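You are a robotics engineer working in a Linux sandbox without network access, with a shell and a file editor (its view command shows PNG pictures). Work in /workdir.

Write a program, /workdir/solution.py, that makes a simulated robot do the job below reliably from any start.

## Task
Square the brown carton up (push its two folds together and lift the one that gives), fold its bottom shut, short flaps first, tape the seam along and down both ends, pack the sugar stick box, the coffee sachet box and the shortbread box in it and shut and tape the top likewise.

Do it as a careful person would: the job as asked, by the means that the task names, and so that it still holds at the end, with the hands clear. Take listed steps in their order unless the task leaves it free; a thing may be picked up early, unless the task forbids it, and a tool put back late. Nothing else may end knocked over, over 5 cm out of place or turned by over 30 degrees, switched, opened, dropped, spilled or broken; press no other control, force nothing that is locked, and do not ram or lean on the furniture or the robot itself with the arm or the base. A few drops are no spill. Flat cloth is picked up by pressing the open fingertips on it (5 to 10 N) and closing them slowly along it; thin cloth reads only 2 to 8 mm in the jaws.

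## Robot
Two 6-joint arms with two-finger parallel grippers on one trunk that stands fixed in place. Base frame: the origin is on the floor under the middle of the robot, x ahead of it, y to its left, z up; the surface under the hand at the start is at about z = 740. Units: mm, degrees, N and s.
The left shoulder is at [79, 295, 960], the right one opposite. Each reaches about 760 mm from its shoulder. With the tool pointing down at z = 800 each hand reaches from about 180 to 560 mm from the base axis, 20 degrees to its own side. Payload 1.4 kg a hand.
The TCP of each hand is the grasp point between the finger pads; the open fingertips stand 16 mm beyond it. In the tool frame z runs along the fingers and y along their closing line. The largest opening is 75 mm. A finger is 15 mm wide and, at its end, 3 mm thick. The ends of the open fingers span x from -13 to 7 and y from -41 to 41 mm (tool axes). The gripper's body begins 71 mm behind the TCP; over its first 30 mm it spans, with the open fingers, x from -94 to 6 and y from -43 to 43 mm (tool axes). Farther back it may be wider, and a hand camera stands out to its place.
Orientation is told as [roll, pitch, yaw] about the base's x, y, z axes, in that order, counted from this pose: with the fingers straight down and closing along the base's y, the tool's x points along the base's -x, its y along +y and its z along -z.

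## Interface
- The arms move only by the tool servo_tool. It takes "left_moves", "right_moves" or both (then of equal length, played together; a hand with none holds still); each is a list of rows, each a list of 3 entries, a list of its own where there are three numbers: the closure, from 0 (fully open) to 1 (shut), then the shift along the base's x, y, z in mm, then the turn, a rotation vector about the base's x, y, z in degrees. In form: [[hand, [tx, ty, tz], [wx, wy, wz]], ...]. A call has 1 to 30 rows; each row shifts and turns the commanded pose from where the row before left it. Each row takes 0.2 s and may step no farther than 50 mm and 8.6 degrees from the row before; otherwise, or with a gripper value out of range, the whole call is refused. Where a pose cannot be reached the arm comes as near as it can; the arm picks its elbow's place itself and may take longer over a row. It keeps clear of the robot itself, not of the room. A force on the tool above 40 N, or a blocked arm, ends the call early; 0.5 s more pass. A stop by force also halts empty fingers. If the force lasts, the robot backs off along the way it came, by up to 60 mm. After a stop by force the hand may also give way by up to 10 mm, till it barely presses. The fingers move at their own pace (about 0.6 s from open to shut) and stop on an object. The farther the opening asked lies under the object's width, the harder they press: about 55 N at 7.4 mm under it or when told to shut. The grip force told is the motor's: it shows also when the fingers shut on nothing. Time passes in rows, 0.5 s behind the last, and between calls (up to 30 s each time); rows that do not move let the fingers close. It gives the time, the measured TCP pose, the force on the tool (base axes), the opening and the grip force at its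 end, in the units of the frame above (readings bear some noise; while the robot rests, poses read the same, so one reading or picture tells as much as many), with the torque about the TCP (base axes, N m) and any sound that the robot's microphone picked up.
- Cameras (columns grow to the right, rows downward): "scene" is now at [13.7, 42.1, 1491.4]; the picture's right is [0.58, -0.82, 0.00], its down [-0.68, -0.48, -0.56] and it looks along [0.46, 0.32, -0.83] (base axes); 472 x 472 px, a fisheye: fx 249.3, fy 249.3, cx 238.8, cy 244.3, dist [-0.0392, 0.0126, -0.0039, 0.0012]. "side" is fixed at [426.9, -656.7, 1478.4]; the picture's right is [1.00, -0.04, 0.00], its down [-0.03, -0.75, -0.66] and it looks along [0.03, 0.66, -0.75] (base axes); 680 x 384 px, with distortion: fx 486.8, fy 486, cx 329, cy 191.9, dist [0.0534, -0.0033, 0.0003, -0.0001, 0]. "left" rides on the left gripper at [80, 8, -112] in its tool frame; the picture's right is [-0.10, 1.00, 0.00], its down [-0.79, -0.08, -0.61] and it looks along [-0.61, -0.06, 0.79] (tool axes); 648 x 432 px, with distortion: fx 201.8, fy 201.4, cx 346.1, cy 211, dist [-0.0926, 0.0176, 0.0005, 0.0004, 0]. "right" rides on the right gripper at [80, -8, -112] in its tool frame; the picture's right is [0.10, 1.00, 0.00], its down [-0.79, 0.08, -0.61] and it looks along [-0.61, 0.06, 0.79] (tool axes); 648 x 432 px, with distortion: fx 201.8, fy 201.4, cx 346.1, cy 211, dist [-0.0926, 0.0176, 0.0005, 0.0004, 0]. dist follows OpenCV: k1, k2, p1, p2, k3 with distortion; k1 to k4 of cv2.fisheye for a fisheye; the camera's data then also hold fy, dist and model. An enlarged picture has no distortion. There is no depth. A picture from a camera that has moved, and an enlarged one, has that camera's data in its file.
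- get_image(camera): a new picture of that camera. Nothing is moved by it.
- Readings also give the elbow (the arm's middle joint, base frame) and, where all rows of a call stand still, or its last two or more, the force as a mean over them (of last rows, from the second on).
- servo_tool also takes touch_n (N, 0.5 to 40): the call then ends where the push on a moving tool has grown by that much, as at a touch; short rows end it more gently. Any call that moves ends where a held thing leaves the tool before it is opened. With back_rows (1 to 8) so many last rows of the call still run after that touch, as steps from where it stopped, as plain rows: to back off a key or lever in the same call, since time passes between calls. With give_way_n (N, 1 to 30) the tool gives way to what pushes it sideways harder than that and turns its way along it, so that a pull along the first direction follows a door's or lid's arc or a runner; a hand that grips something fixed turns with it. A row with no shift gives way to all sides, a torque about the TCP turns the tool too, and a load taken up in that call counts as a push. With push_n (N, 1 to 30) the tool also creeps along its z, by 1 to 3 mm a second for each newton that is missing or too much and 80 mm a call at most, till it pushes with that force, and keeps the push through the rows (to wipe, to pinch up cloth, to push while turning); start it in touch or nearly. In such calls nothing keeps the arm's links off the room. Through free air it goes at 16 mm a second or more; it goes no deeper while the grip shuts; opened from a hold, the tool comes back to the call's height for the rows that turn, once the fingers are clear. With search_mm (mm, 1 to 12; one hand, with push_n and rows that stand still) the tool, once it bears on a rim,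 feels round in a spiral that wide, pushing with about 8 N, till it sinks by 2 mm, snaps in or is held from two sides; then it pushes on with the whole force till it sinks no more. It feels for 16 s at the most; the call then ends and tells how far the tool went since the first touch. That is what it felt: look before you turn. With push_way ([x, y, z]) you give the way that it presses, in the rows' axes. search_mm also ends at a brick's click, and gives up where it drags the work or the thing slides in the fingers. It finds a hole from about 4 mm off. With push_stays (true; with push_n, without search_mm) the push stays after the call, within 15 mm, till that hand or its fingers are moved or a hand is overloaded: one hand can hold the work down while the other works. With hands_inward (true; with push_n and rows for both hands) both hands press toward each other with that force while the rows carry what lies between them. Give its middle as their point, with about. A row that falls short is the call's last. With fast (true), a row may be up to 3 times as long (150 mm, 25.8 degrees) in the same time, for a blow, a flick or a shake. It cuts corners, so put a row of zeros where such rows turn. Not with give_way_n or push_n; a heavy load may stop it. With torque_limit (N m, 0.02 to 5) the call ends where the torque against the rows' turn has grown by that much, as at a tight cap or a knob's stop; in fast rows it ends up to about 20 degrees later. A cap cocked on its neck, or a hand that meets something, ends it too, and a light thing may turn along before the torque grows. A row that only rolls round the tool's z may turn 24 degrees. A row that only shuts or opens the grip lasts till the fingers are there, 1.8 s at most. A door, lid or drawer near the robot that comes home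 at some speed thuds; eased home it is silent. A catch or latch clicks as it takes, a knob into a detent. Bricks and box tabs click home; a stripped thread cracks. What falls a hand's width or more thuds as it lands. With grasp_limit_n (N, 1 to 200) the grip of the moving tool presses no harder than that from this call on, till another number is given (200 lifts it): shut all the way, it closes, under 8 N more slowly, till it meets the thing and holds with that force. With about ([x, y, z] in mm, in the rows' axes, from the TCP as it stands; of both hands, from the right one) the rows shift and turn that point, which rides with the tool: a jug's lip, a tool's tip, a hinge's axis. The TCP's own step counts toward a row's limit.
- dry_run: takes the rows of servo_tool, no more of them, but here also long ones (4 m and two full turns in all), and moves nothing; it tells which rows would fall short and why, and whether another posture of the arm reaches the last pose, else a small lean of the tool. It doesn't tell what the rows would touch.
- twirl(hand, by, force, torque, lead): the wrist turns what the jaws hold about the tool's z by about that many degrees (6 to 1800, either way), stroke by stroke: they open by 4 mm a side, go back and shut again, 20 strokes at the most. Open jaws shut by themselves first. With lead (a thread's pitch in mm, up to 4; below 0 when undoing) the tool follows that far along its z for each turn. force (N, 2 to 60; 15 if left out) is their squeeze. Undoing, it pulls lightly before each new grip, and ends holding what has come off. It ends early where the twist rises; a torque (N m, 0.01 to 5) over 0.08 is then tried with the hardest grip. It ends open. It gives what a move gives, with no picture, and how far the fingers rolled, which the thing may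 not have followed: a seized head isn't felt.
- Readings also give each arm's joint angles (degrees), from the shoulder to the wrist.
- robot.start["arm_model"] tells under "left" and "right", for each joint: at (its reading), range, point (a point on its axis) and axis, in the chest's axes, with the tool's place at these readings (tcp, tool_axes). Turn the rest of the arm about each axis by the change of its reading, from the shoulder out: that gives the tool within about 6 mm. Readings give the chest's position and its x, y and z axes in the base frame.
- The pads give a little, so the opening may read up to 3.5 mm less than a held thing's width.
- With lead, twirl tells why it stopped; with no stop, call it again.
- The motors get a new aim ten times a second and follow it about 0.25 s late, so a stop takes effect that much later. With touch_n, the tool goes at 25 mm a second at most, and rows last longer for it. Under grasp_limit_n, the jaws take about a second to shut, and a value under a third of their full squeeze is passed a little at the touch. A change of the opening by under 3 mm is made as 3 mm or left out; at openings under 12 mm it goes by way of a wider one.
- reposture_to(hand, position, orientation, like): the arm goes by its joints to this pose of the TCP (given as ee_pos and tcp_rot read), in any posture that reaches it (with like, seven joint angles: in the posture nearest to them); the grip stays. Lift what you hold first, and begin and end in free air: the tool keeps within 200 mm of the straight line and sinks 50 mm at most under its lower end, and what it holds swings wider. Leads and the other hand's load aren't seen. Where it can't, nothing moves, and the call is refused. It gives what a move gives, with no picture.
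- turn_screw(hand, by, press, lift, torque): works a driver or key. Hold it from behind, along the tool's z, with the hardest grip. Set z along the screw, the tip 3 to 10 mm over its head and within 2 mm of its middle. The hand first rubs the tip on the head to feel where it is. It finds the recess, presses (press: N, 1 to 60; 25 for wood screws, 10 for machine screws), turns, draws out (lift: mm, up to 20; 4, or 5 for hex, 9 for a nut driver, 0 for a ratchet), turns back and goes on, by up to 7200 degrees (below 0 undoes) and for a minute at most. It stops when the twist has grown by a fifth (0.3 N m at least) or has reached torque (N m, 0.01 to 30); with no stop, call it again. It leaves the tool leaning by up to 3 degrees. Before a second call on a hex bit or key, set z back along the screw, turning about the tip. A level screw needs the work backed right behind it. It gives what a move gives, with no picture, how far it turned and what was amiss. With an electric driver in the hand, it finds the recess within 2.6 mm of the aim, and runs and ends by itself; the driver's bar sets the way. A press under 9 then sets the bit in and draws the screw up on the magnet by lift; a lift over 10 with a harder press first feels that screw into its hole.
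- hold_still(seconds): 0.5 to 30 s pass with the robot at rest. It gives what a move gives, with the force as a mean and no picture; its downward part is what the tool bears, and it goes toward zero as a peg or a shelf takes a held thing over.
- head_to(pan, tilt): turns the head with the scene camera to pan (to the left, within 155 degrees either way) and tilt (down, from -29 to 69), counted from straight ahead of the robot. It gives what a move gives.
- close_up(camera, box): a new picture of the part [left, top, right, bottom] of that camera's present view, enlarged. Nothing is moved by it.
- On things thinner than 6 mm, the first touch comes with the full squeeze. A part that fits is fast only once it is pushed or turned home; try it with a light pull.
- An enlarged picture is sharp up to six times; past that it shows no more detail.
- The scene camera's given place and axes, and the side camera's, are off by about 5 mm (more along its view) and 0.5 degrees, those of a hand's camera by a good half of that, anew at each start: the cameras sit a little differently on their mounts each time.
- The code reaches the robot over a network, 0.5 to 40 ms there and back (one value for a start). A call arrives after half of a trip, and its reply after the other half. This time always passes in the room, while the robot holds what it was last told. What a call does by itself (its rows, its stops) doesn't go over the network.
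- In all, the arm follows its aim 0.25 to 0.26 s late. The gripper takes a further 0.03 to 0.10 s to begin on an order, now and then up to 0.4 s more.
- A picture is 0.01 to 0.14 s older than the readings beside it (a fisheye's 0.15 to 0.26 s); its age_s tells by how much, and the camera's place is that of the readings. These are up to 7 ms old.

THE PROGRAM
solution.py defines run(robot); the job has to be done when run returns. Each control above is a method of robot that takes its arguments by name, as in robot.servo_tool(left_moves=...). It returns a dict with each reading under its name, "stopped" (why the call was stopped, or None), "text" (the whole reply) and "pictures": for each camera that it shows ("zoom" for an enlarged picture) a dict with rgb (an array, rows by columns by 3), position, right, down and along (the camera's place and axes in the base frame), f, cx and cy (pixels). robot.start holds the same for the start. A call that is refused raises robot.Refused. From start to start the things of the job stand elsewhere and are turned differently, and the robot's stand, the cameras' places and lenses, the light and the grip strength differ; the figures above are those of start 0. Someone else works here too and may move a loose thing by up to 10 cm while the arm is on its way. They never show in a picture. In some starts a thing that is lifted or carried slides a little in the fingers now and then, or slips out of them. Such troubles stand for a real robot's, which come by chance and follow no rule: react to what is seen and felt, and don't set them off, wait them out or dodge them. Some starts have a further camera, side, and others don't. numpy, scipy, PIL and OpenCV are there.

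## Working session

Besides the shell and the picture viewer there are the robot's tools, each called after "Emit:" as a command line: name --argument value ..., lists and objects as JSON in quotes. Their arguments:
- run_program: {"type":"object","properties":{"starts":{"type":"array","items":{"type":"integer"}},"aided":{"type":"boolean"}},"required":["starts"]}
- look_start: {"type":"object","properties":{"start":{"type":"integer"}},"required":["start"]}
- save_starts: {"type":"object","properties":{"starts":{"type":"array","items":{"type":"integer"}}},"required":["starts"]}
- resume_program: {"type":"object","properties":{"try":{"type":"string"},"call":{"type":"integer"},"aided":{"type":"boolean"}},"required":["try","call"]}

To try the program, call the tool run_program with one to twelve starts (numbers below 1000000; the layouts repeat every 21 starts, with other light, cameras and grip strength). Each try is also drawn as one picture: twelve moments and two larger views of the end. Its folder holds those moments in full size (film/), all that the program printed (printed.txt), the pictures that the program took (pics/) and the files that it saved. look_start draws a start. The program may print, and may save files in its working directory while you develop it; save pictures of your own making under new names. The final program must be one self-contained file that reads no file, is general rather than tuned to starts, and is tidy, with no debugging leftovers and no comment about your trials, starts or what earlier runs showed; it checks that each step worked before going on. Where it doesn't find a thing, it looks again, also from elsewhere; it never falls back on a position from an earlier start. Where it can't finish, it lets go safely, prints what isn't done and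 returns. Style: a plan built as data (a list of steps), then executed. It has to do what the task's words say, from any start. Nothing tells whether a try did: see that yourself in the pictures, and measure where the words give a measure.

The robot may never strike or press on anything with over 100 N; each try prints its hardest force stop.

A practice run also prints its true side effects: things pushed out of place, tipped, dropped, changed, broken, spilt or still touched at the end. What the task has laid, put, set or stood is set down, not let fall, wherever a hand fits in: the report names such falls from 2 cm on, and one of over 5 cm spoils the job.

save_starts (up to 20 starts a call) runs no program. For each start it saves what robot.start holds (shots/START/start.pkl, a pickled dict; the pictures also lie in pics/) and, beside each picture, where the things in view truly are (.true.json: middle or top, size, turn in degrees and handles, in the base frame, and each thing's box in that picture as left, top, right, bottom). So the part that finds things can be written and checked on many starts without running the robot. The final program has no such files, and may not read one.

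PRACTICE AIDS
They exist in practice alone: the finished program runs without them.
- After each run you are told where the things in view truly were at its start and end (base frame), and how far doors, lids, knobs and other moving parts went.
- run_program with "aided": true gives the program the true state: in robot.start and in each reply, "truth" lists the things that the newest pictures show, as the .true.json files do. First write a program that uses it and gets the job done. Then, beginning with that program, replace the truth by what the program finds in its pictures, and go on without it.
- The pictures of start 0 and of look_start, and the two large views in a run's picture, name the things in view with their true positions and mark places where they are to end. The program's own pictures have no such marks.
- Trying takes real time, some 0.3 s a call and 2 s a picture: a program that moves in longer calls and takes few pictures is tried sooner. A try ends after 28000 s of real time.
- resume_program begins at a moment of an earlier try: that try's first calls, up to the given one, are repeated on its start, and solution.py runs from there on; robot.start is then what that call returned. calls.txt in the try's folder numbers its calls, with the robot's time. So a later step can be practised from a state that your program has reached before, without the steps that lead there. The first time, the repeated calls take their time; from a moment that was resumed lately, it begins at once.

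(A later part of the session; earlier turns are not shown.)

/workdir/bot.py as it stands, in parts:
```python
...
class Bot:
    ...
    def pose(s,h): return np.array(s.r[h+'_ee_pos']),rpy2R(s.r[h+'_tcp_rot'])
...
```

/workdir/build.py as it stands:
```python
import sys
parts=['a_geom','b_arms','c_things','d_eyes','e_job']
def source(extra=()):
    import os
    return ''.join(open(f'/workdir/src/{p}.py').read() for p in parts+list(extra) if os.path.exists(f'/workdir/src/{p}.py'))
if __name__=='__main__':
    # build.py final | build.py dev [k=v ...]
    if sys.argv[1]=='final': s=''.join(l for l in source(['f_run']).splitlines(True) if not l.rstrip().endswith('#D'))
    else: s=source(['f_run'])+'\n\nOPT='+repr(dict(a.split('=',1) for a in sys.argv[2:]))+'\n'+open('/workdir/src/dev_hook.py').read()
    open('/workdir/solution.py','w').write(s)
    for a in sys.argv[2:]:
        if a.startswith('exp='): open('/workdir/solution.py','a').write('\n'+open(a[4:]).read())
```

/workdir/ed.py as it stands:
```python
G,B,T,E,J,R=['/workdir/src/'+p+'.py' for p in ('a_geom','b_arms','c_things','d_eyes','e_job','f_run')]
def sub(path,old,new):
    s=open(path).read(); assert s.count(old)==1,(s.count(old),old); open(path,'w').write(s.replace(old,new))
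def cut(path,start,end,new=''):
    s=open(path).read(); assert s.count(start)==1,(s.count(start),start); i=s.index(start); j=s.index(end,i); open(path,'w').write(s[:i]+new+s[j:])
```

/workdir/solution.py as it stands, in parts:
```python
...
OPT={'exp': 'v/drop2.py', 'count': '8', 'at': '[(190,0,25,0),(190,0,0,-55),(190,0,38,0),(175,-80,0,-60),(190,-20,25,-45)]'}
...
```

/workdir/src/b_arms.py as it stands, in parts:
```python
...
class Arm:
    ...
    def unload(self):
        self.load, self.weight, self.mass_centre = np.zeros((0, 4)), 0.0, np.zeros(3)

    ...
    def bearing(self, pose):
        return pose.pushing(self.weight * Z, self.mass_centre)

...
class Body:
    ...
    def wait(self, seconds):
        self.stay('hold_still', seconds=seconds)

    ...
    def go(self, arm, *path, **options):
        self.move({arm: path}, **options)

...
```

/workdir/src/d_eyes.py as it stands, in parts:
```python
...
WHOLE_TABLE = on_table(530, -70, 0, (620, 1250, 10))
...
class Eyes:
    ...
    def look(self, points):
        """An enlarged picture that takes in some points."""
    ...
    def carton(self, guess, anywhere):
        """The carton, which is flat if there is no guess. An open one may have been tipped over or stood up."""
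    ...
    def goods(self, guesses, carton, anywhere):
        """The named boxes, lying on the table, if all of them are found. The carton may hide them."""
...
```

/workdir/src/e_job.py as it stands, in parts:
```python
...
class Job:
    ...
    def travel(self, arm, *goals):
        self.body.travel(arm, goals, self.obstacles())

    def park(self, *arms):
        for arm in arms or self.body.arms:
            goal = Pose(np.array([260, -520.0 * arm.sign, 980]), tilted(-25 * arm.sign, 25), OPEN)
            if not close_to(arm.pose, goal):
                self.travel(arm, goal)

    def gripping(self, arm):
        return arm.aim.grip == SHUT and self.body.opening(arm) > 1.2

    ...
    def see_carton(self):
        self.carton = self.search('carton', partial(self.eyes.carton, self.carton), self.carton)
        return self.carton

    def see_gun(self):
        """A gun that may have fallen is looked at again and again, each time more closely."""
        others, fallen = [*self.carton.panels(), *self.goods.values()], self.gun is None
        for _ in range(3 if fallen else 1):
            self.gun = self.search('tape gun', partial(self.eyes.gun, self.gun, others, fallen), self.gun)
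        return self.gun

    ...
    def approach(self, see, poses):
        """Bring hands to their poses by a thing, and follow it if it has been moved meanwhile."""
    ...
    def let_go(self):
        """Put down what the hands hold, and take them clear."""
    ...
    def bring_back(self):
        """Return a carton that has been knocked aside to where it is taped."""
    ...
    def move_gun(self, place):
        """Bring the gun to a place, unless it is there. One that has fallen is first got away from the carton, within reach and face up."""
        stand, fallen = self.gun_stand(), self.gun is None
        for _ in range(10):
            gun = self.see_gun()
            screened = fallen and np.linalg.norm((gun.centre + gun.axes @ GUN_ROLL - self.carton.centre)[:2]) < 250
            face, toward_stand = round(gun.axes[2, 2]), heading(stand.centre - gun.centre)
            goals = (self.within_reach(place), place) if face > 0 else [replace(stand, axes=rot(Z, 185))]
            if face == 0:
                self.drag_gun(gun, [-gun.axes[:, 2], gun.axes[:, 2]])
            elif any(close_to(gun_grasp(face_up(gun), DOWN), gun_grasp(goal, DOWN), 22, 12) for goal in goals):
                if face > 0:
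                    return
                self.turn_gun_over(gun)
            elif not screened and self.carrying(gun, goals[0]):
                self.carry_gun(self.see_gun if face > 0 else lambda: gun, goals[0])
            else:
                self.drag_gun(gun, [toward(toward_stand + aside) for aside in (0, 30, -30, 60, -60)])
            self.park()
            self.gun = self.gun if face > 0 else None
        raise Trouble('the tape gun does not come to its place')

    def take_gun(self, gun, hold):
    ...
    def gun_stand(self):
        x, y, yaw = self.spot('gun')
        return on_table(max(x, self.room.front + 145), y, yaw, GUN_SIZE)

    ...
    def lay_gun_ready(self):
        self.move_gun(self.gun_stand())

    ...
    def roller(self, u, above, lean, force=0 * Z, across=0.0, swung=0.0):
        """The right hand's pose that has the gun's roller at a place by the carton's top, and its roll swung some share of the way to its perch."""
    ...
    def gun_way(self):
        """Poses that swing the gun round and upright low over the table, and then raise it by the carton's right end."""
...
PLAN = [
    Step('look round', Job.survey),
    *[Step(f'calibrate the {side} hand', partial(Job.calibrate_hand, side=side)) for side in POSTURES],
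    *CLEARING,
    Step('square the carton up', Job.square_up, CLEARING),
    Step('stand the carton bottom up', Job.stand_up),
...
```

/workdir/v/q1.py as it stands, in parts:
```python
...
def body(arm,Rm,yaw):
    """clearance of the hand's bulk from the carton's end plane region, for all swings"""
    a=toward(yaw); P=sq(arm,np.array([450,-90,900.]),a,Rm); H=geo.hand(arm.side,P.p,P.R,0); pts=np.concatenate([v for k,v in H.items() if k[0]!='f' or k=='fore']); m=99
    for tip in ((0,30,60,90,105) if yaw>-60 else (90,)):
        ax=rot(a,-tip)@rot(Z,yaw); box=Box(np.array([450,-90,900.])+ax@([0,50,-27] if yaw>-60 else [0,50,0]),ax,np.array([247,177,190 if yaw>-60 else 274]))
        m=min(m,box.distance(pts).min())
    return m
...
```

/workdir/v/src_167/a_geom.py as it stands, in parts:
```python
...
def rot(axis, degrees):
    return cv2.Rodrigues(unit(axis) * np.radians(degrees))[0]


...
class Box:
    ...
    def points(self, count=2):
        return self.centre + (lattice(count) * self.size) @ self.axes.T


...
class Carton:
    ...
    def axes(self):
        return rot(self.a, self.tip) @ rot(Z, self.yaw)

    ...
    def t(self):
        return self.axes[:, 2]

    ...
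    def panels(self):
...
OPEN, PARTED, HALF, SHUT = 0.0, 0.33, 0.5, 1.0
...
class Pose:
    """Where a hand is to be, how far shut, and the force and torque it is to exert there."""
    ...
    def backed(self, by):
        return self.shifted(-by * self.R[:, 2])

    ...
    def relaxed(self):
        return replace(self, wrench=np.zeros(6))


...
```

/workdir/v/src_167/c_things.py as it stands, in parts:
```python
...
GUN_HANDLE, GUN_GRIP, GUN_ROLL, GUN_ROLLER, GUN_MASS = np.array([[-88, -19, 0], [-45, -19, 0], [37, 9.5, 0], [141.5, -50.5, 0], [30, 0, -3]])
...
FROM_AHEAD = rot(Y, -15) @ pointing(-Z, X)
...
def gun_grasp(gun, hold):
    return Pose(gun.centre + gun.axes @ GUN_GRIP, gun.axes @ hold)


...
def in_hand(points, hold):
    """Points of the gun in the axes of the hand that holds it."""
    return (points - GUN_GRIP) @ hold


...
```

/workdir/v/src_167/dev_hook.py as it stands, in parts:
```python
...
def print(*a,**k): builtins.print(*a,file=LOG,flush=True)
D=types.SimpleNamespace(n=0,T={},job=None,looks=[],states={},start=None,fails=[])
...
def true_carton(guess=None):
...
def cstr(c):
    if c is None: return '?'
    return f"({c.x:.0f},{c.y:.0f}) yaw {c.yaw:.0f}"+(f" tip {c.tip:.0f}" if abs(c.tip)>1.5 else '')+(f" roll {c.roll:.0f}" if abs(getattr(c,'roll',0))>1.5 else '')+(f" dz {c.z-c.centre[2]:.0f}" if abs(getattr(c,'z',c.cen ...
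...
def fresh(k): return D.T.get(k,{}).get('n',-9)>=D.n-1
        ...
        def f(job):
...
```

View /workdir/v/a.png

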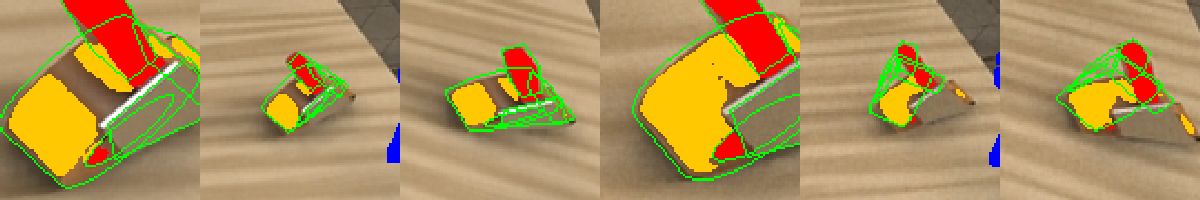

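```bash
cd /workdir; python3 - <<'E'
from ed import *
sub(J,"""    def see_gun(self):
        \"\"\"A gun that may have fallen is looked at again and again, each time more closely.\"\"\"
        others, fallen = [*self.carton.panels(), *self.goods.values()], self.gun is None
""","""    def gun_fallen(self):
        return self.gun is None or self.gun.axes[2, 2] < .5

    def see_gun(self):
        \"\"\"A gun that may have fallen is looked at again and again, each time more closely.\"\"\"
        others, fallen = [*self.carton.panels(), *self.goods.values()], self.gun_fallen()
""")
sub(J,"self.gun_stand(), self.gun is None","self.gun_stand(), self.gun_fallen()")
E
cat > v/drop3.py <<'E'
# dev only: drop the gun on its new way, then go on with the job
def experiment(job,act=PLAN[17].action):
    right=job.right
    def gunstate():
        job.eyes.look(WHOLE_TABLE.points()); t=D.T['red tape gun']; return f"{np.array(t['centre']).round()} yaw {t['yaw']} tilt {t['tilt']}"+('' if fresh('red tape gun') else ' STALE')
    def w(s,*a,f=type(job).turn_gun_over):
        f(s,*a); print('   TURNED',D.n,gunstate())
    type(job).turn_gun_over=w
    at=[('top',80),('back',),('half',),('top',130),('perch',),('low',5)]; k=int(abs(job.body.robot.start['left_ee_pos'][0])*10)%len(at)
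    for what in [('flip',)]+(at*2)[k:k+int(OPT['count'])]:
        job.see_carton()
        if what[0]=='flip':
            job.move_gun(replace(job.gun_stand(),axes=rot(Z,185))) if 0 else None
            continue
        gun=job.approach(job.see_gun,lambda gun:{right:gun_grasp(gun,FROM_AHEAD).backed(80).gripping(OPEN)})
        job.take_gun(gun,FROM_AHEAD); job.gun_in_hand=in_hand(GUN_ROLLER,FROM_AHEAD),FROM_AHEAD; job.offset=job.trim=0*Z
        try:
            W=job.gun_way(); job.travel(right,*W[:{'half':7,'low':6}.get(what[0],8)])
            if what[0]=='half': job.go(right,right.bearing(Pose((W[6].p+W[7].p)/2,W[7].R)))
            if what==('top',80): job.go(right,job.roller(80,35,14,0*Z,-35,.75))
            if what==('top',130): job.go(right,job.roller(130,35,6,0*Z,-65,.5))
            if what[0]=='back': job.go(right,job.roller(80,35,14,0*Z,-35,.75),job.roller(-40,35,28,0*Z,-5,.3))
        except Slipped: print('real slip')
        job.go(right,right.pose.gripping(.45)); job.body.wait(2); right.unload()
        try: job.go(right,right.pose.relaxed().gripping(.3),right.pose.relaxed().gripping(.3).backed(60))
        except Trouble: pass
        job.park(right); print('DROP',what,gunstate(),'carton',cstr(true_carton(job.carton))[:30])
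        for _ in range(3):
            try: job.see_carton(); job.lay_gun_ready(); job.bring_back(); break
            except Trouble as e: print('   FAIL',e,gunstate()); job.let_go()
        else: raise SystemExit
    raise SystemExit
PLAN[17].action=experiment
E
python3 build.py dev exp=v/drop3.py count=5
```

```text
(no output)
```

Emit:
run_program --starts '[1,3,17,8]' --aided true

```text
start 1: the program ran to its end; ended at 22 s after 19 calls; force stops 0; side effects: none; picture: runs/170_start1/film.png
truly, at the start (base frame, mm): brown carton middle [471.0, -60.0, 742.0], turned -88.0 degrees; sugar stick box middle [330.0, 179.0, 758.0], turned 31.0 degrees; brown carton inside top [427.0, -62.0, 828.0], turned -88.0 degrees; coffee sachet box middle [462.0, 197.0, 760.0], turned -97.0 degrees; shortbread box middle [582.0, 190.0, 757.0], turned 12.0 degrees; brown carton left bottom flap middle [380.0, -29.0, 749.0], turned to 0.0 degrees (shut 90.0, open 0.0); brown carton front bottom flap middle [377.0, -64.0, 742.0], turned to 0.0 degrees (shut 90.0, open 0.0); brown carton back bottom flap middle [384.0, -234.0, 752.0], turned to 0.0 degrees (shut 90.0, open 0.0); brown carton left wall middle [470.0, -25.0, 749.0], turned to 2.0 degrees (shut 90.0, open 0.0); brown carton right bottom flap middle [390.0, -269.0, 745.0], turned to -0.0 degrees (shut 90.0, open 0.0); brown carton back wall middle [478.0, -230.0, 752.0], turned to 178.0 degrees (shut 90.0, open 0.0); brown carton left top flap middle [559.0, -21.0, 749.0], turned to 0.0 degrees (shut 90.0, open 0.0); brown carton right wall middle [480.0, -265.0, 745.0], turned to 2.0 degrees (shut 90.0, open 0.0); brown carton front top flap middle [565.0, -56.0, 742.0], turned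 to 0.0 degrees (shut 90.0, open 0.0); brown carton back top flap middle [572.0, -226.0, 752.0], turned to 0.0 degrees (shut 90.0, open 0.0); brown carton right top flap middle [570.0, -261.0, 745.0], turned to -0.0 degrees (shut 90.0, open 0.0)
truly, at the end (base frame, mm): brown carton middle [471.0, -60.0, 742.0], turned -88.0 degrees; sugar stick box middle [330.0, 179.0, 758.0], turned 31.0 degrees; brown carton inside top [427.0, -62.0, 828.0], turned -88.0 degrees; coffee sachet box middle [462.0, 197.0, 760.0], turned -97.0 degrees; shortbread box middle [582.0, 190.0, 757.0], turned 12.0 degrees; brown carton right bottom flap middle [390.0, -269.0, 745.0], turned to -0.0 degrees (shut 90.0, open 0.0); brown carton back bottom flap middle [384.0, -234.0, 752.0], turned to 0.0 degrees (shut 90.0, open 0.0); brown carton right wall middle [480.0, -265.0, 745.0], turned to 2.0 degrees (shut 90.0, open 0.0); red tape gun middle [602.0, -469.0, 769.0], turned 18.0 degrees; brown carton back wall middle [478.0, -230.0, 752.0], turned to 178.0 degrees (shut 90.0, open 0.0)
truly, parts that move: brown carton left bottom flap turns from 90 (shut) to 0 (open) degrees: 0 at the start, 0 to 0 on the way, 0 at the end; brown carton front bottom flap turns from 90 (shut) to 0 (open) degrees: 0 at the start, 0 to 0 on the way, 0 at the end; brown carton back bottom flap turns from 90 (shut) to 0 (open) degrees: 0 at the start, 0 to 0 on the way, 0 at the end; brown carton left wall turns from 90 (shut) to 0 (open) degrees: 2 at the start, 2 to 2 on the way, 2 at the end; brown carton right bottom flap turns from 90 (shut) to 0 (open) degrees: -0 at the start, -0 to -0 on the way, -0 at the end; brown carton back wall turns from 90 (shut) to 0 (open) degrees: 178 at the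 start, 178 to 178 on the way, 178 at the end; brown carton left top flap turns from 90 (shut) to 0 (open) degrees: 0 at the start, 0 to 0 on the way, 0 at the end; brown carton right wall turns from 90 (shut) to 0 (open) degrees: 2 at the start, 2 to 2 on the way, 2 at the end
0 troubles | TypeError: can't multiply sequence by non-int of t | stops 0

start 3: the program ran to its end; ended at 18 s after 19 calls; force stops 0; side effects: none; picture: runs/170_start3/film.png
truly, at the start (base frame, mm): brown carton middle [495.0, -15.0, 742.0], turned -90.0 degrees; sugar stick box middle [438.0, 166.0, 758.0], turned 31.0 degrees; brown carton inside top [450.0, -15.0, 828.0], turned -90.0 degrees; coffee sachet box middle [497.0, 315.0, 760.0], turned 73.0 degrees; shortbread box middle [648.0, 229.0, 757.0], turned 134.0 degrees; brown carton back bottom flap middle [401.0, -185.0, 752.0], turned to 0.0 degrees (shut 90.0, open 0.0); brown carton front bottom flap middle [401.0, -15.0, 742.0], turned to 0.0 degrees (shut 90.0, open 0.0); brown carton left bottom flap middle [405.0, 20.0, 749.0], turned to 0.0 degrees (shut 90.0, open 0.0); brown carton right bottom flap middle [405.0, -220.0, 745.0], turned to -0.0 degrees (shut 90.0, open 0.0); brown carton back wall middle [495.0, -185.0, 752.0], turned to 178.0 degrees (shut 90.0, open 0.0); brown carton left wall middle [495.0, 20.0, 749.0], turned to 2.0 degrees (shut 90.0, open 0.0); brown carton right wall middle [495.0, -220.0, 745.0], turned to 2.0 degrees (shut 90.0, open 0.0); brown carton back top flap middle [589.0, -185.0, 752.0], turned to 0.0 degrees (shut 90.0, open 0.0); brown carton front top flap middle [589.0, -15.0, 742.0], turned to 0.0 degrees (shut 90.0, open 0.0); brown carton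 left top flap middle [585.0, 20.0, 749.0], turned to 0.0 degrees (shut 90.0, open 0.0); brown carton right top flap middle [585.0, -220.0, 745.0], turned to -0.0 degrees (shut 90.0, open 0.0)
truly, at the end (base frame, mm): brown carton middle [495.0, -15.0, 742.0], turned -90.0 degrees; sugar stick box middle [438.0, 166.0, 758.0], turned 31.0 degrees; brown carton inside top [450.0, -15.0, 828.0], turned -90.0 degrees; coffee sachet box middle [497.0, 315.0, 760.0], turned 73.0 degrees; shortbread box middle [648.0, 229.0, 757.0], turned 134.0 degrees; red tape gun middle [549.0, -466.0, 769.0], turned 10.0 degrees; brown carton right bottom flap middle [405.0, -220.0, 745.0], turned to -0.0 degrees (shut 90.0, open 0.0); brown carton back bottom flap middle [401.0, -185.0, 752.0], turned to 0.0 degrees (shut 90.0, open 0.0)
truly, parts that move: brown carton back bottom flap turns from 90 (shut) to 0 (open) degrees: 0 at the start, 0 to 0 on the way, 0 at the end; brown carton front bottom flap turns from 90 (shut) to 0 (open) degrees: 0 at the start, 0 to 0 on the way, 0 at the end; brown carton left bottom flap turns from 90 (shut) to 0 (open) degrees: 0 at the start, 0 to 0 on the way, 0 at the end; brown carton right bottom flap turns from 90 (shut) to 0 (open) degrees: -0 at the start, -0 to -0 on the way, -0 at the end; brown carton back wall turns from 90 (shut) to 0 (open) degrees: 178 at the start, 178 to 178 on the way, 178 at the end; brown carton left wall turns from 90 (shut) to 0 (open) degrees: 2 at the start, 2 to 2 on the way, 2 at the end; brown carton right wall turns from 90 (shut) to 0 (open) degrees: 2 at the start, 2 to 2 on the way, 2 at the end; brown carton back top flap turns from 90 (shut) to 0 (open) degrees: 0 at the start, 0 to 0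 on the way, 0 at the end
0 troubles | TypeError: can't multiply sequence by non-int of t | stops 0

start 17: the program ran to its end; ended at 20 s after 19 calls; force stops 0; side effects: none; picture: runs/170_start17/film.png
truly, at the start (base frame, mm): brown carton middle [336.0, -73.0, 742.0], turned -89.0 degrees; sugar stick box middle [271.0, 160.0, 758.0], turned -99.0 degrees; brown carton inside top [291.0, -74.0, 828.0], turned -89.0 degrees; coffee sachet box middle [377.0, 213.0, 760.0], turned 115.0 degrees; shortbread box middle [530.0, 179.0, 757.0], turned -92.0 degrees; brown carton left bottom flap middle [245.0, -40.0, 749.0], turned to 0.0 degrees (shut 90.0, open 0.0); brown carton front bottom flap middle [242.0, -75.0, 742.0], turned to 0.0 degrees (shut 90.0, open 0.0); brown carton left wall middle [335.0, -38.0, 749.0], turned to 2.0 degrees (shut 90.0, open 0.0); brown carton back bottom flap middle [245.0, -245.0, 752.0], turned to 0.0 degrees (shut 90.0, open 0.0); brown carton left top flap middle [425.0, -37.0, 749.0], turned to 0.0 degrees (shut 90.0, open 0.0); brown carton back wall middle [338.0, -243.0, 752.0], turned to 178.0 degrees (shut 90.0, open 0.0); brown carton front top flap middle [429.0, -72.0, 742.0], turned to 0.0 degrees (shut 90.0, open 0.0); brown carton right bottom flap middle [249.0, -280.0, 745.0], turned to -0.0 degrees (shut 90.0, open 0.0); brown carton right wall middle [339.0, -279.0, 745.0], turned to 2.0 degrees (shut 90.0, open 0.0); brown carton back top flap middle [432.0, -242.0, 752.0], turned to 0.0 degrees (shut 90.0, open 0.0); brown carton right top flap middle [429.0, -277.0, 745.0], turned to -0.0 degrees (shut 90.0, open 0.0)
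truly, at the end (base frame, mm): brown carton middle [336.0, -73.0, 742.0], turned -89.0 degrees; sugar stick box middle [271.0, 160.0, 758.0], turned -99.0 degrees; brown carton inside top [291.0, -74.0, 828.0], turned -89.0 degrees; coffee sachet box middle [377.0, 213.0, 760.0], turned 115.0 degrees; shortbread box middle [530.0, 179.0, 757.0], turned -92.0 degrees; brown carton right bottom flap middle [249.0, -280.0, 745.0], turned to -0.0 degrees (shut 90.0, open 0.0); brown carton right wall middle [339.0, -279.0, 745.0], turned to 2.0 degrees (shut 90.0, open 0.0); brown carton back bottom flap middle [245.0, -245.0, 752.0], turned to 0.0 degrees (shut 90.0, open 0.0); red tape gun middle [528.0, -543.0, 769.0], turned 3.0 degrees; brown carton back wall middle [338.0, -243.0, 752.0], turned to 178.0 degrees (shut 90.0, open 0.0); brown carton right top flap middle [429.0, -277.0, 745.0], turned to -0.0 degrees (shut 90.0, open 0.0); brown carton back top flap middle [432.0, -242.0, 752.0], turned to 0.0 degrees (shut 90.0, open 0.0)
truly, parts that move: brown carton left bottom flap turns from 90 (shut) to 0 (open) degrees: 0 at the start, 0 to 0 on the way, 0 at the end; brown carton front bottom flap turns from 90 (shut) to 0 (open) degrees: 0 at the start, 0 to 0 on the way, 0 at the end; brown carton left wall turns from 90 (shut) to 0 (open) degrees: 2 at the start, 2 to 2 on the way, 2 at the end; brown carton back bottom flap turns from 90 (shut) to 0 (open) degrees: 0 at the start, 0 to 0 on the way, 0 at the end; brown carton left top flap turns from 90 (shut) to 0 (open) degrees: 0 at the start, 0 to 0 on the way, 0 at the end; brown carton back wall turns from 90 (shut) to 0 (open) degrees: 178 at the start, 178 to 178 on the way, 178 at the end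; brown carton front top flap turns from 90 (shut) to 0 (open) degrees: 0 at the start, 0 to 0 on the way, 0 at the end; brown carton right bottom flap turns from 90 (shut) to 0 (open) degrees: -0 at the start, -0 to -0 on the way, -0 at the end
0 troubles | TypeError: can't multiply sequence by non-int of t | stops 0

start 8: the program ran to its end; ended at 20 s after 19 calls; force stops 0; side effects: none; picture: runs/170_start8/film.png
truly, at the start (base frame, mm): brown carton middle [494.0, -222.0, 742.0], turned -95.0 degrees; sugar stick box middle [482.0, 182.0, 758.0], turned 104.0 degrees; brown carton inside top [449.0, -217.0, 828.0], turned -95.0 degrees; coffee sachet box middle [521.0, 38.0, 760.0], turned 155.0 degrees; shortbread box middle [616.0, 170.0, 757.0], turned 24.0 degrees; brown carton left bottom flap middle [408.0, -178.0, 749.0], turned to 0.0 degrees (shut 90.0, open 0.0); brown carton front bottom flap middle [400.0, -213.0, 742.0], turned to 0.0 degrees (shut 90.0, open 0.0); brown carton left wall middle [497.0, -187.0, 749.0], turned to 2.0 degrees (shut 90.0, open 0.0); brown carton back bottom flap middle [384.0, -382.0, 752.0], turned to 0.0 degrees (shut 90.0, open 0.0); brown carton right bottom flap middle [385.0, -417.0, 745.0], turned to -0.0 degrees (shut 90.0, open 0.0); brown carton back wall middle [477.0, -391.0, 752.0], turned to 178.0 degrees (shut 90.0, open 0.0); brown carton left top flap middle [587.0, -195.0, 749.0], turned to 0.0 degrees (shut 90.0, open 0.0); brown carton front top flap middle [587.0, -231.0, 742.0], turned to 0.0 degrees (shut 90.0, open 0.0); brown carton right wall middle [474.0, -426.0, 745.0], turned to 2.0 degrees (shut 90.0, open 0.0); brown carton back top flap middle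 [571.0, -400.0, 752.0], turned to 0.0 degrees (shut 90.0, open 0.0); brown carton right top flap middle [564.0, -434.0, 745.0], turned to -0.0 degrees (shut 90.0, open 0.0)
truly, at the end (base frame, mm): brown carton middle [494.0, -222.0, 742.0], turned -95.0 degrees; sugar stick box middle [482.0, 182.0, 758.0], turned 104.0 degrees; brown carton inside top [449.0, -217.0, 828.0], turned -95.0 degrees; coffee sachet box middle [521.0, 38.0, 760.0], turned 155.0 degrees; shortbread box middle [616.0, 170.0, 757.0], turned 24.0 degrees; brown carton right bottom flap middle [385.0, -417.0, 745.0], turned to -0.0 degrees (shut 90.0, open 0.0); brown carton back bottom flap middle [384.0, -382.0, 752.0], turned to 0.0 degrees (shut 90.0, open 0.0); brown carton right wall middle [474.0, -426.0, 745.0], turned to 2.0 degrees (shut 90.0, open 0.0); brown carton back wall middle [477.0, -391.0, 752.0], turned to 178.0 degrees (shut 90.0, open 0.0); red tape gun middle [499.0, -632.0, 769.0], turned 16.0 degrees; brown carton right top flap middle [564.0, -434.0, 745.0], turned to -0.0 degrees (shut 90.0, open 0.0); brown carton back top flap middle [571.0, -400.0, 752.0], turned to 0.0 degrees (shut 90.0, open 0.0); brown carton front bottom flap middle [400.0, -213.0, 742.0], turned to 0.0 degrees (shut 90.0, open 0.0); brown carton left bottom flap middle [408.0, -178.0, 749.0], turned to 0.0 degrees (shut 90.0, open 0.0)
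truly, parts that move: brown carton left bottom flap turns from 90 (shut) to 0 (open) degrees: 0 at the start, 0 to 0 on the way, 0 at the end; brown carton front bottom flap turns from 90 (shut) to 0 (open) degrees: 0 at the start, 0 to 0 on the way, 0 at the end; brown carton left wall turns from 90 (shut) to 0 (open) degrees: 2 at the start, 2 to 2 on the way, 2 at the end; brown carton back bottom flap turns from 90 (shut) to 0 (open) degrees: 0 at the start, 0 to 0 on the way, 0 at the end; brown carton right bottom flap turns from 90 (shut) to 0 (open) degrees: -0 at the start, -0 to -0 on the way, -0 at the end; brown carton back wall turns from 90 (shut) to 0 (open) degrees: 178 at the start, 178 to 178 on the way, 178 at the end; brown carton left top flap turns from 90 (shut) to 0 (open) degrees: 0 at the start, 0 to 0 on the way, 0 at the end; brown carton front top flap turns from 90 (shut) to 0 (open) degrees: 0 at the start, 0 to 0 on the way, 0 at the end
0 troubles | TypeError: can't multiply sequence by non-int of t | stops 0
```

```bash
cd /workdir; for d in runs/170_*; do grep "DROP\|FAIL\|real\|Error\|line \|TURNED\|  stop" $d/log.txt | cut -c1-130 | sed "s/^/${d#*start} /; s/ l90.*//"; done
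```

```text
1   File "solution.py", line 2404, in run1
1     try: real_run(robot)
1   File "solution.py", line 2207, in run
1   File "solution.py", line 2390, in f
1   File "solution.py", line 1401, in calibrate_hand
1   File "solution.py", line 1271, in see_things
1   File "solution.py", line 1262, in see_gun
1   File "solution.py", line 1237, in search
1   File "solution.py", line 2290, in g
1   File "solution.py", line 1057, in gun
1 TypeError: can't multiply sequence by non-int of type 'numpy.bool'
17   File "solution.py", line 2404, in run1
17     try: real_run(robot)
17   File "solution.py", line 2207, in run
17   File "solution.py", line 2390, in f
17   File "solution.py", line 1401, in calibrate_hand
17   File "solution.py", line 1271, in see_things
17   File "solution.py", line 1262, in see_gun
17   File "solution.py", line 1237, in search
17   File "solution.py", line 2290, in g
17   File "solution.py", line 1057, in gun
17 TypeError: can't multiply sequence by non-int of type 'numpy.bool'
3   File "solution.py", line 2404, in run1
3     try: real_run(robot)
3   File "solution.py", line 2207, in run
3   File "solution.py", line 2390, in f
3   File "solution.py", line 1401, in calibrate_hand
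3   File "solution.py", line 1271, in see_things
3   File "solution.py", line 1262, in see_gun
3   File "solution.py", line 1237, in search
3   File "solution.py", line 2290, in g
3   File "solution.py", line 1057, in gun
3 TypeError: can't multiply sequence by non-int of type 'numpy.bool'
8   File "solution.py", line 2404, in run1
8     try: real_run(robot)
8   File "solution.py", line 2207, in run
8   File "solution.py", line 2390, in f
8   File "solution.py", line 1401, in calibrate_hand
8   File "solution.py", line 1271, in see_things
8   File "solution.py", line 1262, in see_gun
8   File "solution.py", line 1237, in search
8   File "solution.py", line 2290, in g
8   File "solution.py", line 1057, in gun
8 TypeError: can't multiply sequence by non-int of type 'numpy.bool'
```

```bash
cd /workdir && grep -n "gun_fallen" -A4 src/e_job.py | head -60; grep -n "fallen" src/d_eyes.py
```

```text
157:    def gun_fallen(self):
158-        return self.gun is None or self.gun.axes[2, 2] < .5
159-
160-    def see_gun(self):
161-        """A gun that may have fallen is looked at again and again, each time more closely."""
162:        others, fallen = [*self.carton.panels(), *self.goods.values()], self.gun_fallen()
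163-        for _ in range(3 if fallen else 1):
164-            self.gun = self.search('tape gun', partial(self.eyes.gun, self.gun, others, fallen), self.gun)
165-        return self.gun
166-
--
756:        stand, fallen = self.gun_stand(), self.gun_fallen()
757-        for _ in range(10):
758-            gun = self.see_gun()
759-            screened = fallen and np.linalg.norm((gun.centre + gun.axes @ GUN_ROLL - self.carton.centre)[:2]) < 250
760-            face, toward_stand = round(gun.axes[2, 2]), heading(stand.centre - gun.centre)
371:    def gun(self, guess, others, fallen, anywhere):
372:        """The gun, face up on the table or, if it may have fallen, any way up. Other things may hide it."""
385:        for bank, turns in [(0, [TURNS])] + [(180, [TURNS]), (90, [TURNS, TURNS])] * fallen:
```

```bash
cd /workdir && diff -r v/src_167 src | head -300
```

```text
diff -r v/src_167/d_eyes.py src/d_eyes.py
88c88
<         return np.argmin([((self.tone - self.wood[:2] - colour) ** 2).sum(2) for colour in COLOURS.values()], 0)
---
>         return np.uint8(np.argmin([((self.tone - np.float32(self.wood[:2] + colour)) ** 2).sum(2) for colour in COLOURS.values()], 0))
188c188
<             corners, mask = np.concatenate(solids), self.ride(hand, guess).cover(solids)
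---
>             evidence, corners, mask = np.float32(evidence), np.concatenate(solids), self.ride(hand, guess).cover(solids)
278c278
<             sights.append([(np.float32(evidence * ~fingers), view.ahead(solids)) for evidence, solids in things if view.ahead(solids)])
---
>             sights.append([(np.float16(evidence * ~fingers), view.ahead(solids)) for evidence, solids in things if view.ahead(solids)])
282c282
<         return np.divide(*np.sum([[view.total(evidence, solids), view.total(abs(evidence), solids)]
---
>         return np.divide(*np.sum([[view.total(np.float32(part), solids) for part in (evidence, abs(evidence))]
diff -r v/src_167/e_job.py src/e_job.py
84a85,86
> # the upright gun is raised and lowered by the carton's corner, its roll facing along the table so that a fall leaves it within reach
> PERCH, ROLL_HEADING = (180, 35, 0, 0 * Z, -85, 1), -95
154a157,159
>     def gun_fallen(self):
>         return self.gun is None or self.gun.axes[2, 2] < .5
> 
157c162
<         others, fallen = [*self.carton.panels(), *self.goods.values()], self.gun is None
---
>         others, fallen = [*self.carton.panels(), *self.goods.values()], self.gun_fallen()
743,745c748,751
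<         self.go(right, holding(20, 140, 25), holding(50, 280, 35), step=12, turn=4)
<         self.go(right, *[holding(50, 280, tilt) for tilt in (35, 35, 35, 80)], turn=4, grasp_limit_n=200)
<         self.go(right, *[holding(*stage) for stage in ((100, 220, 76), (160, 175, 68), (208, 115, 58), (236, 55, 51), (245, 0, 47))], step=12, turn=4)
---
>         self.go(right, holding(10, 140, 25), holding(30, 280, 35), step=12, turn=4)
>         self.go(right, *[holding(30, 280, tilt) for tilt in (35, 35, 35, 80)], turn=4, grasp_limit_n=200)
>         arc = (48, 240, 80), (90, 226, 76), (145, 190, 69), (195, 135, 61), (230, 69, 54), (247, 0, 47)
>         self.go(right, *[holding(*stage) for stage in arc], step=12, turn=4)
750c756
<         stand, fallen = self.gun_stand(), self.gun is None
---
>         stand, fallen = self.gun_stand(), self.gun_fallen()
919,920c925,926
<     def roller(self, u, above, lean, force=0 * Z, across=0.0):
<         """The right hand's pose that has the gun's roller at a place by the carton's top."""
---
>     def roller(self, u, above, lean, force=0 * Z, across=0.0, swung=0.0):
>         """The right hand's pose that has the gun's roller at a place by the carton's top, and its roll swung some share of the way to its perch."""
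923c929,930
<         poses = [placed(point, hanging(-self.carton.a, lean + more) @ hold, spot) for more in range(0, 14, 2)]
---
>         draw = -toward(self.carton.yaw + swung * (ROLL_HEADING - self.carton.yaw))
>         poses = [placed(point, hanging(draw, lean + more) @ hold, spot) for more in range(0, 14, 2)]
948c955
<         stand, load, end = self.gun_stand(), self.right.load, self.roller(190, 35, 0)
---
>         stand, load, end = self.gun_stand(), self.right.load, self.roller(*PERCH)
951c958
<             R = rot(Z, yaw + swung * (self.carton.yaw + 270 - yaw)) @ rot(Y, 90 * swung ** 1.6) @ FROM_AHEAD
---
>             R = rot(Z, yaw + swung * (ROLL_HEADING + 270 - yaw)) @ rot(Y, 90 * swung ** 1.6) @ FROM_AHEAD
1021c1028
<         way_back = (-end - 30, -50, 35), (-end - 30, 35, 35), (-40, 35, 28), (80, 35, 14), (190, 35, 0)
---
>         way_back = (-end - 30, -50, 35), (-end - 30, 35, 35), (-40, 35, 28, 0 * Z, -5, .3), (80, 35, 14, 0 * Z, -35, .75), PERCH
```

```bash
cd /workdir && python3 - <<'E'
from ed import *
sub(J, "return self.gun is None or self.gun.axes[2, 2] < .5", "return self.gun is None or bool(self.gun.axes[2, 2] < .5)")
E
cat v/drop3.py; python3 build.py dev exp=v/drop3.py count=5; wc solution.py
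```

```text
# dev only: drop the gun on its new way, then go on with the job
def experiment(job,act=PLAN[17].action):
    right=job.right
    def gunstate():
        job.eyes.look(WHOLE_TABLE.points()); t=D.T['red tape gun']; return f"{np.array(t['centre']).round()} yaw {t['yaw']} tilt {t['tilt']}"+('' if fresh('red tape gun') else ' STALE')
    def w(s,*a,f=type(job).turn_gun_over):
        f(s,*a); print('   TURNED',D.n,gunstate())
    type(job).turn_gun_over=w
    at=[('top',80),('back',),('half',),('top',130),('perch',),('low',5)]; k=int(abs(job.body.robot.start['left_ee_pos'][0])*10)%len(at)
    for what in [('flip',)]+(at*2)[k:k+int(OPT['count'])]:
        job.see_carton()
        if what[0]=='flip':
            job.move_gun(replace(job.gun_stand(),axes=rot(Z,185))) if 0 else None
            continue
        gun=job.approach(job.see_gun,lambda gun:{right:gun_grasp(gun,FROM_AHEAD).backed(80).gripping(OPEN)})
        job.take_gun(gun,FROM_AHEAD); job.gun_in_hand=in_hand(GUN_ROLLER,FROM_AHEAD),FROM_AHEAD; job.offset=job.trim=0*Z
        try:
            W=job.gun_way(); job.travel(right,*W[:{'half':7,'low':6}.get(what[0],8)])
            if what[0]=='half': job.go(right,right.bearing(Pose((W[6].p+W[7].p)/2,W[7].R)))
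            if what==('top',80): job.go(right,job.roller(80,35,14,0*Z,-35,.75))
            if what==('top',130): job.go(right,job.roller(130,35,6,0*Z,-65,.5))
            if what[0]=='back': job.go(right,job.roller(80,35,14,0*Z,-35,.75),job.roller(-40,35,28,0*Z,-5,.3))
        except Slipped: print('real slip')
        job.go(right,right.pose.gripping(.45)); job.body.wait(2); right.unload()
        try: job.go(right,right.pose.relaxed().gripping(.3),right.pose.relaxed().gripping(.3).backed(60))
        except Trouble: pass
        job.park(right); print('DROP',what,gunstate(),'carton',cstr(true_carton(job.carton))[:30])
        for _ in range(3):
            try: job.see_carton(); job.lay_gun_ready(); job.bring_back(); break
            except Trouble as e: print('   FAIL',e,gunstate()); job.let_go()
        else: raise SystemExit
    raise SystemExit
PLAN[17].action=experiment
  2441  14825 130203 solution.py
```

```bash
cd /workdir && sed -n 715,800p src/e_job.py
```

```text
        def plan(gun):
            hold_and_places = self.carrying(gun, goal)
            if hold_and_places is None:
                raise Trouble('the tape gun cannot be taken where it is')
            return hold_and_places

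        def waiting(gun):
            hold, places = plan(gun)
            return {right: right.eased(gun_grasp(places[0], hold).backed(80).gripping(OPEN), spare=3)}

        hold, places = plan(self.approach(see, waiting))
        self.take_gun(places[0], hold)
        self.go(right, *[right.bearing(gun_grasp(spot, hold).shifted(15 * Z)) for spot in places[::2] + places[-1:]], turn=5)
        self.leave_gun(places[-1])

    def drag_gun(self, gun, ways):
        """Draw the top of the gun's roll by a fingertip, the first of some ways that is clear: that tows the gun, or tips it off its edge."""
        right, top = self.right, (gun.centre + gun.axes @ GUN_ROLL) * [1, 1, 2] - TABLE * Z
        way = max(ways, key=lambda way: min(gun_room(replace(gun, centre=gun.centre + 70 * way), self.others(gun)), 10))
        self.travel(right, dragging(right, top + 60 * Z))
        top = top + self.settle(right, dragging(right, top + 30 * Z)) * [1, 1, 0]
        self.go(right, dragging(right, top + 8 * Z), dragging(right, top, -6 * Z), dragging(right, top + 90 * way, 4 * way - 6 * Z),
                dragging(right, top + 90 * way + 60 * Z), step=10)

    def turn_gun_over(self, gun):
        """Lift the gun loosely by the end of its handle, so that it hangs; swing its nose out, and lay it down on its other side."""
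        right, end, yaw = self.right, gun.centre + gun.axes @ (GUN_HANDLE - 40 * X), heading(-gun.axes[:, 0])

        def holding(short, above, tilt):
            return Pose(end - short * toward(yaw) + above * Z, tilted(yaw, tilt)).pushing(GUN_WEIGHT * min(above / 250, 1) * Z)

        self.travel(right, holding(0, 0, 18).backed(80).gripping(OPEN))
        self.go(right, holding(0, 0, 18).gripping(OPEN), holding(0, 0, 18), grasp_limit_n=20)
        self.go(right, holding(10, 140, 25), holding(30, 280, 35), step=12, turn=4)
        self.go(right, *[holding(30, 280, tilt) for tilt in (35, 35, 35, 80)], turn=4, grasp_limit_n=200)
        arc = (48, 240, 80), (90, 226, 76), (145, 190, 69), (195, 135, 61), (230, 69, 54), (247, 0, 47)
        self.go(right, *[holding(*stage) for stage in arc], step=12, turn=4)
        self.go(right, *[right.pose.gripping(.2)] * 2, right.pose.gripping(.2).shifted(80 * Z))

    def move_gun(self, place):
        """Bring the gun to a place, unless it is there. One that has fallen is first got away from the carton, within reach and face up."""
        stand, fallen = self.gun_stand(), self.gun_fallen()
        for _ in range(10):
            gun = self.see_gun()
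            screened = fallen and np.linalg.norm((gun.centre + gun.axes @ GUN_ROLL - self.carton.centre)[:2]) < 250
            face, toward_stand = round(gun.axes[2, 2]), heading(stand.centre - gun.centre)
            goals = (self.within_reach(place), place) if face > 0 else [replace(stand, axes=rot(Z, 185))]
            if face == 0:
                self.drag_gun(gun, [-gun.axes[:, 2], gun.axes[:, 2]])
            elif any(close_to(gun_grasp(face_up(gun), DOWN), gun_grasp(goal, DOWN), 22, 12) for goal in goals):
                if face > 0:
                    return
                self.turn_gun_over(gun)
            elif not screened and self.carrying(gun, goals[0]):
                self.carry_gun(self.see_gun if face > 0 else lambda: gun, goals[0])
            else:
                self.drag_gun(gun, [toward(toward_stand + aside) for aside in (0, 30, -30, 60, -60)])
            self.park()
            self.gun = self.gun if face > 0 else None
        raise Trouble('the tape gun does not come to its place')

    def take_gun(self, gun, hold):
        right, pose = self.right, gun_grasp(gun, hold)
        self.go(right, pose.backed(70).gripping(OPEN), pose.gripping(OPEN))
        self.go(right, pose.gripping(HALF), pose, grasp_limit_n=200)
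        if not 17 < self.body.opening(right) < 28:
            self.gun = None
            raise Trouble('the right hand has not got the gun')
        right.load = np.c_[in_hand(GUN_BALLS[:, :3], hold), GUN_BALLS[:, 3]]
        right.weight, right.mass_centre, self.gun = GUN_WEIGHT, in_hand(GUN_MASS, hold), None
        self.gun_hold = hold

    def leave_gun(self, place):
        right, pose = self.right, gun_grasp(place, self.gun_hold)
        self.go(right, right.bearing(pose.shifted(15 * Z)), pose.shifted(Z), step=15)
        self.go(right, *[pose.gripping(.2)] * 2, right.eased(pose.gripping(.2).shifted(80 * Z)))
        right.unload()
        self.gun = place

    def gun_stand(self):
        x, y, yaw = self.spot('gun')
        return on_table(max(x, self.room.front + 145), y, yaw, GUN_SIZE)

    def lay_gun_aside(self):
        """Move the gun to the right if it lies where the carton is to be squared up."""
        place, gun = self.squaring_place(), self.see_gun()
```

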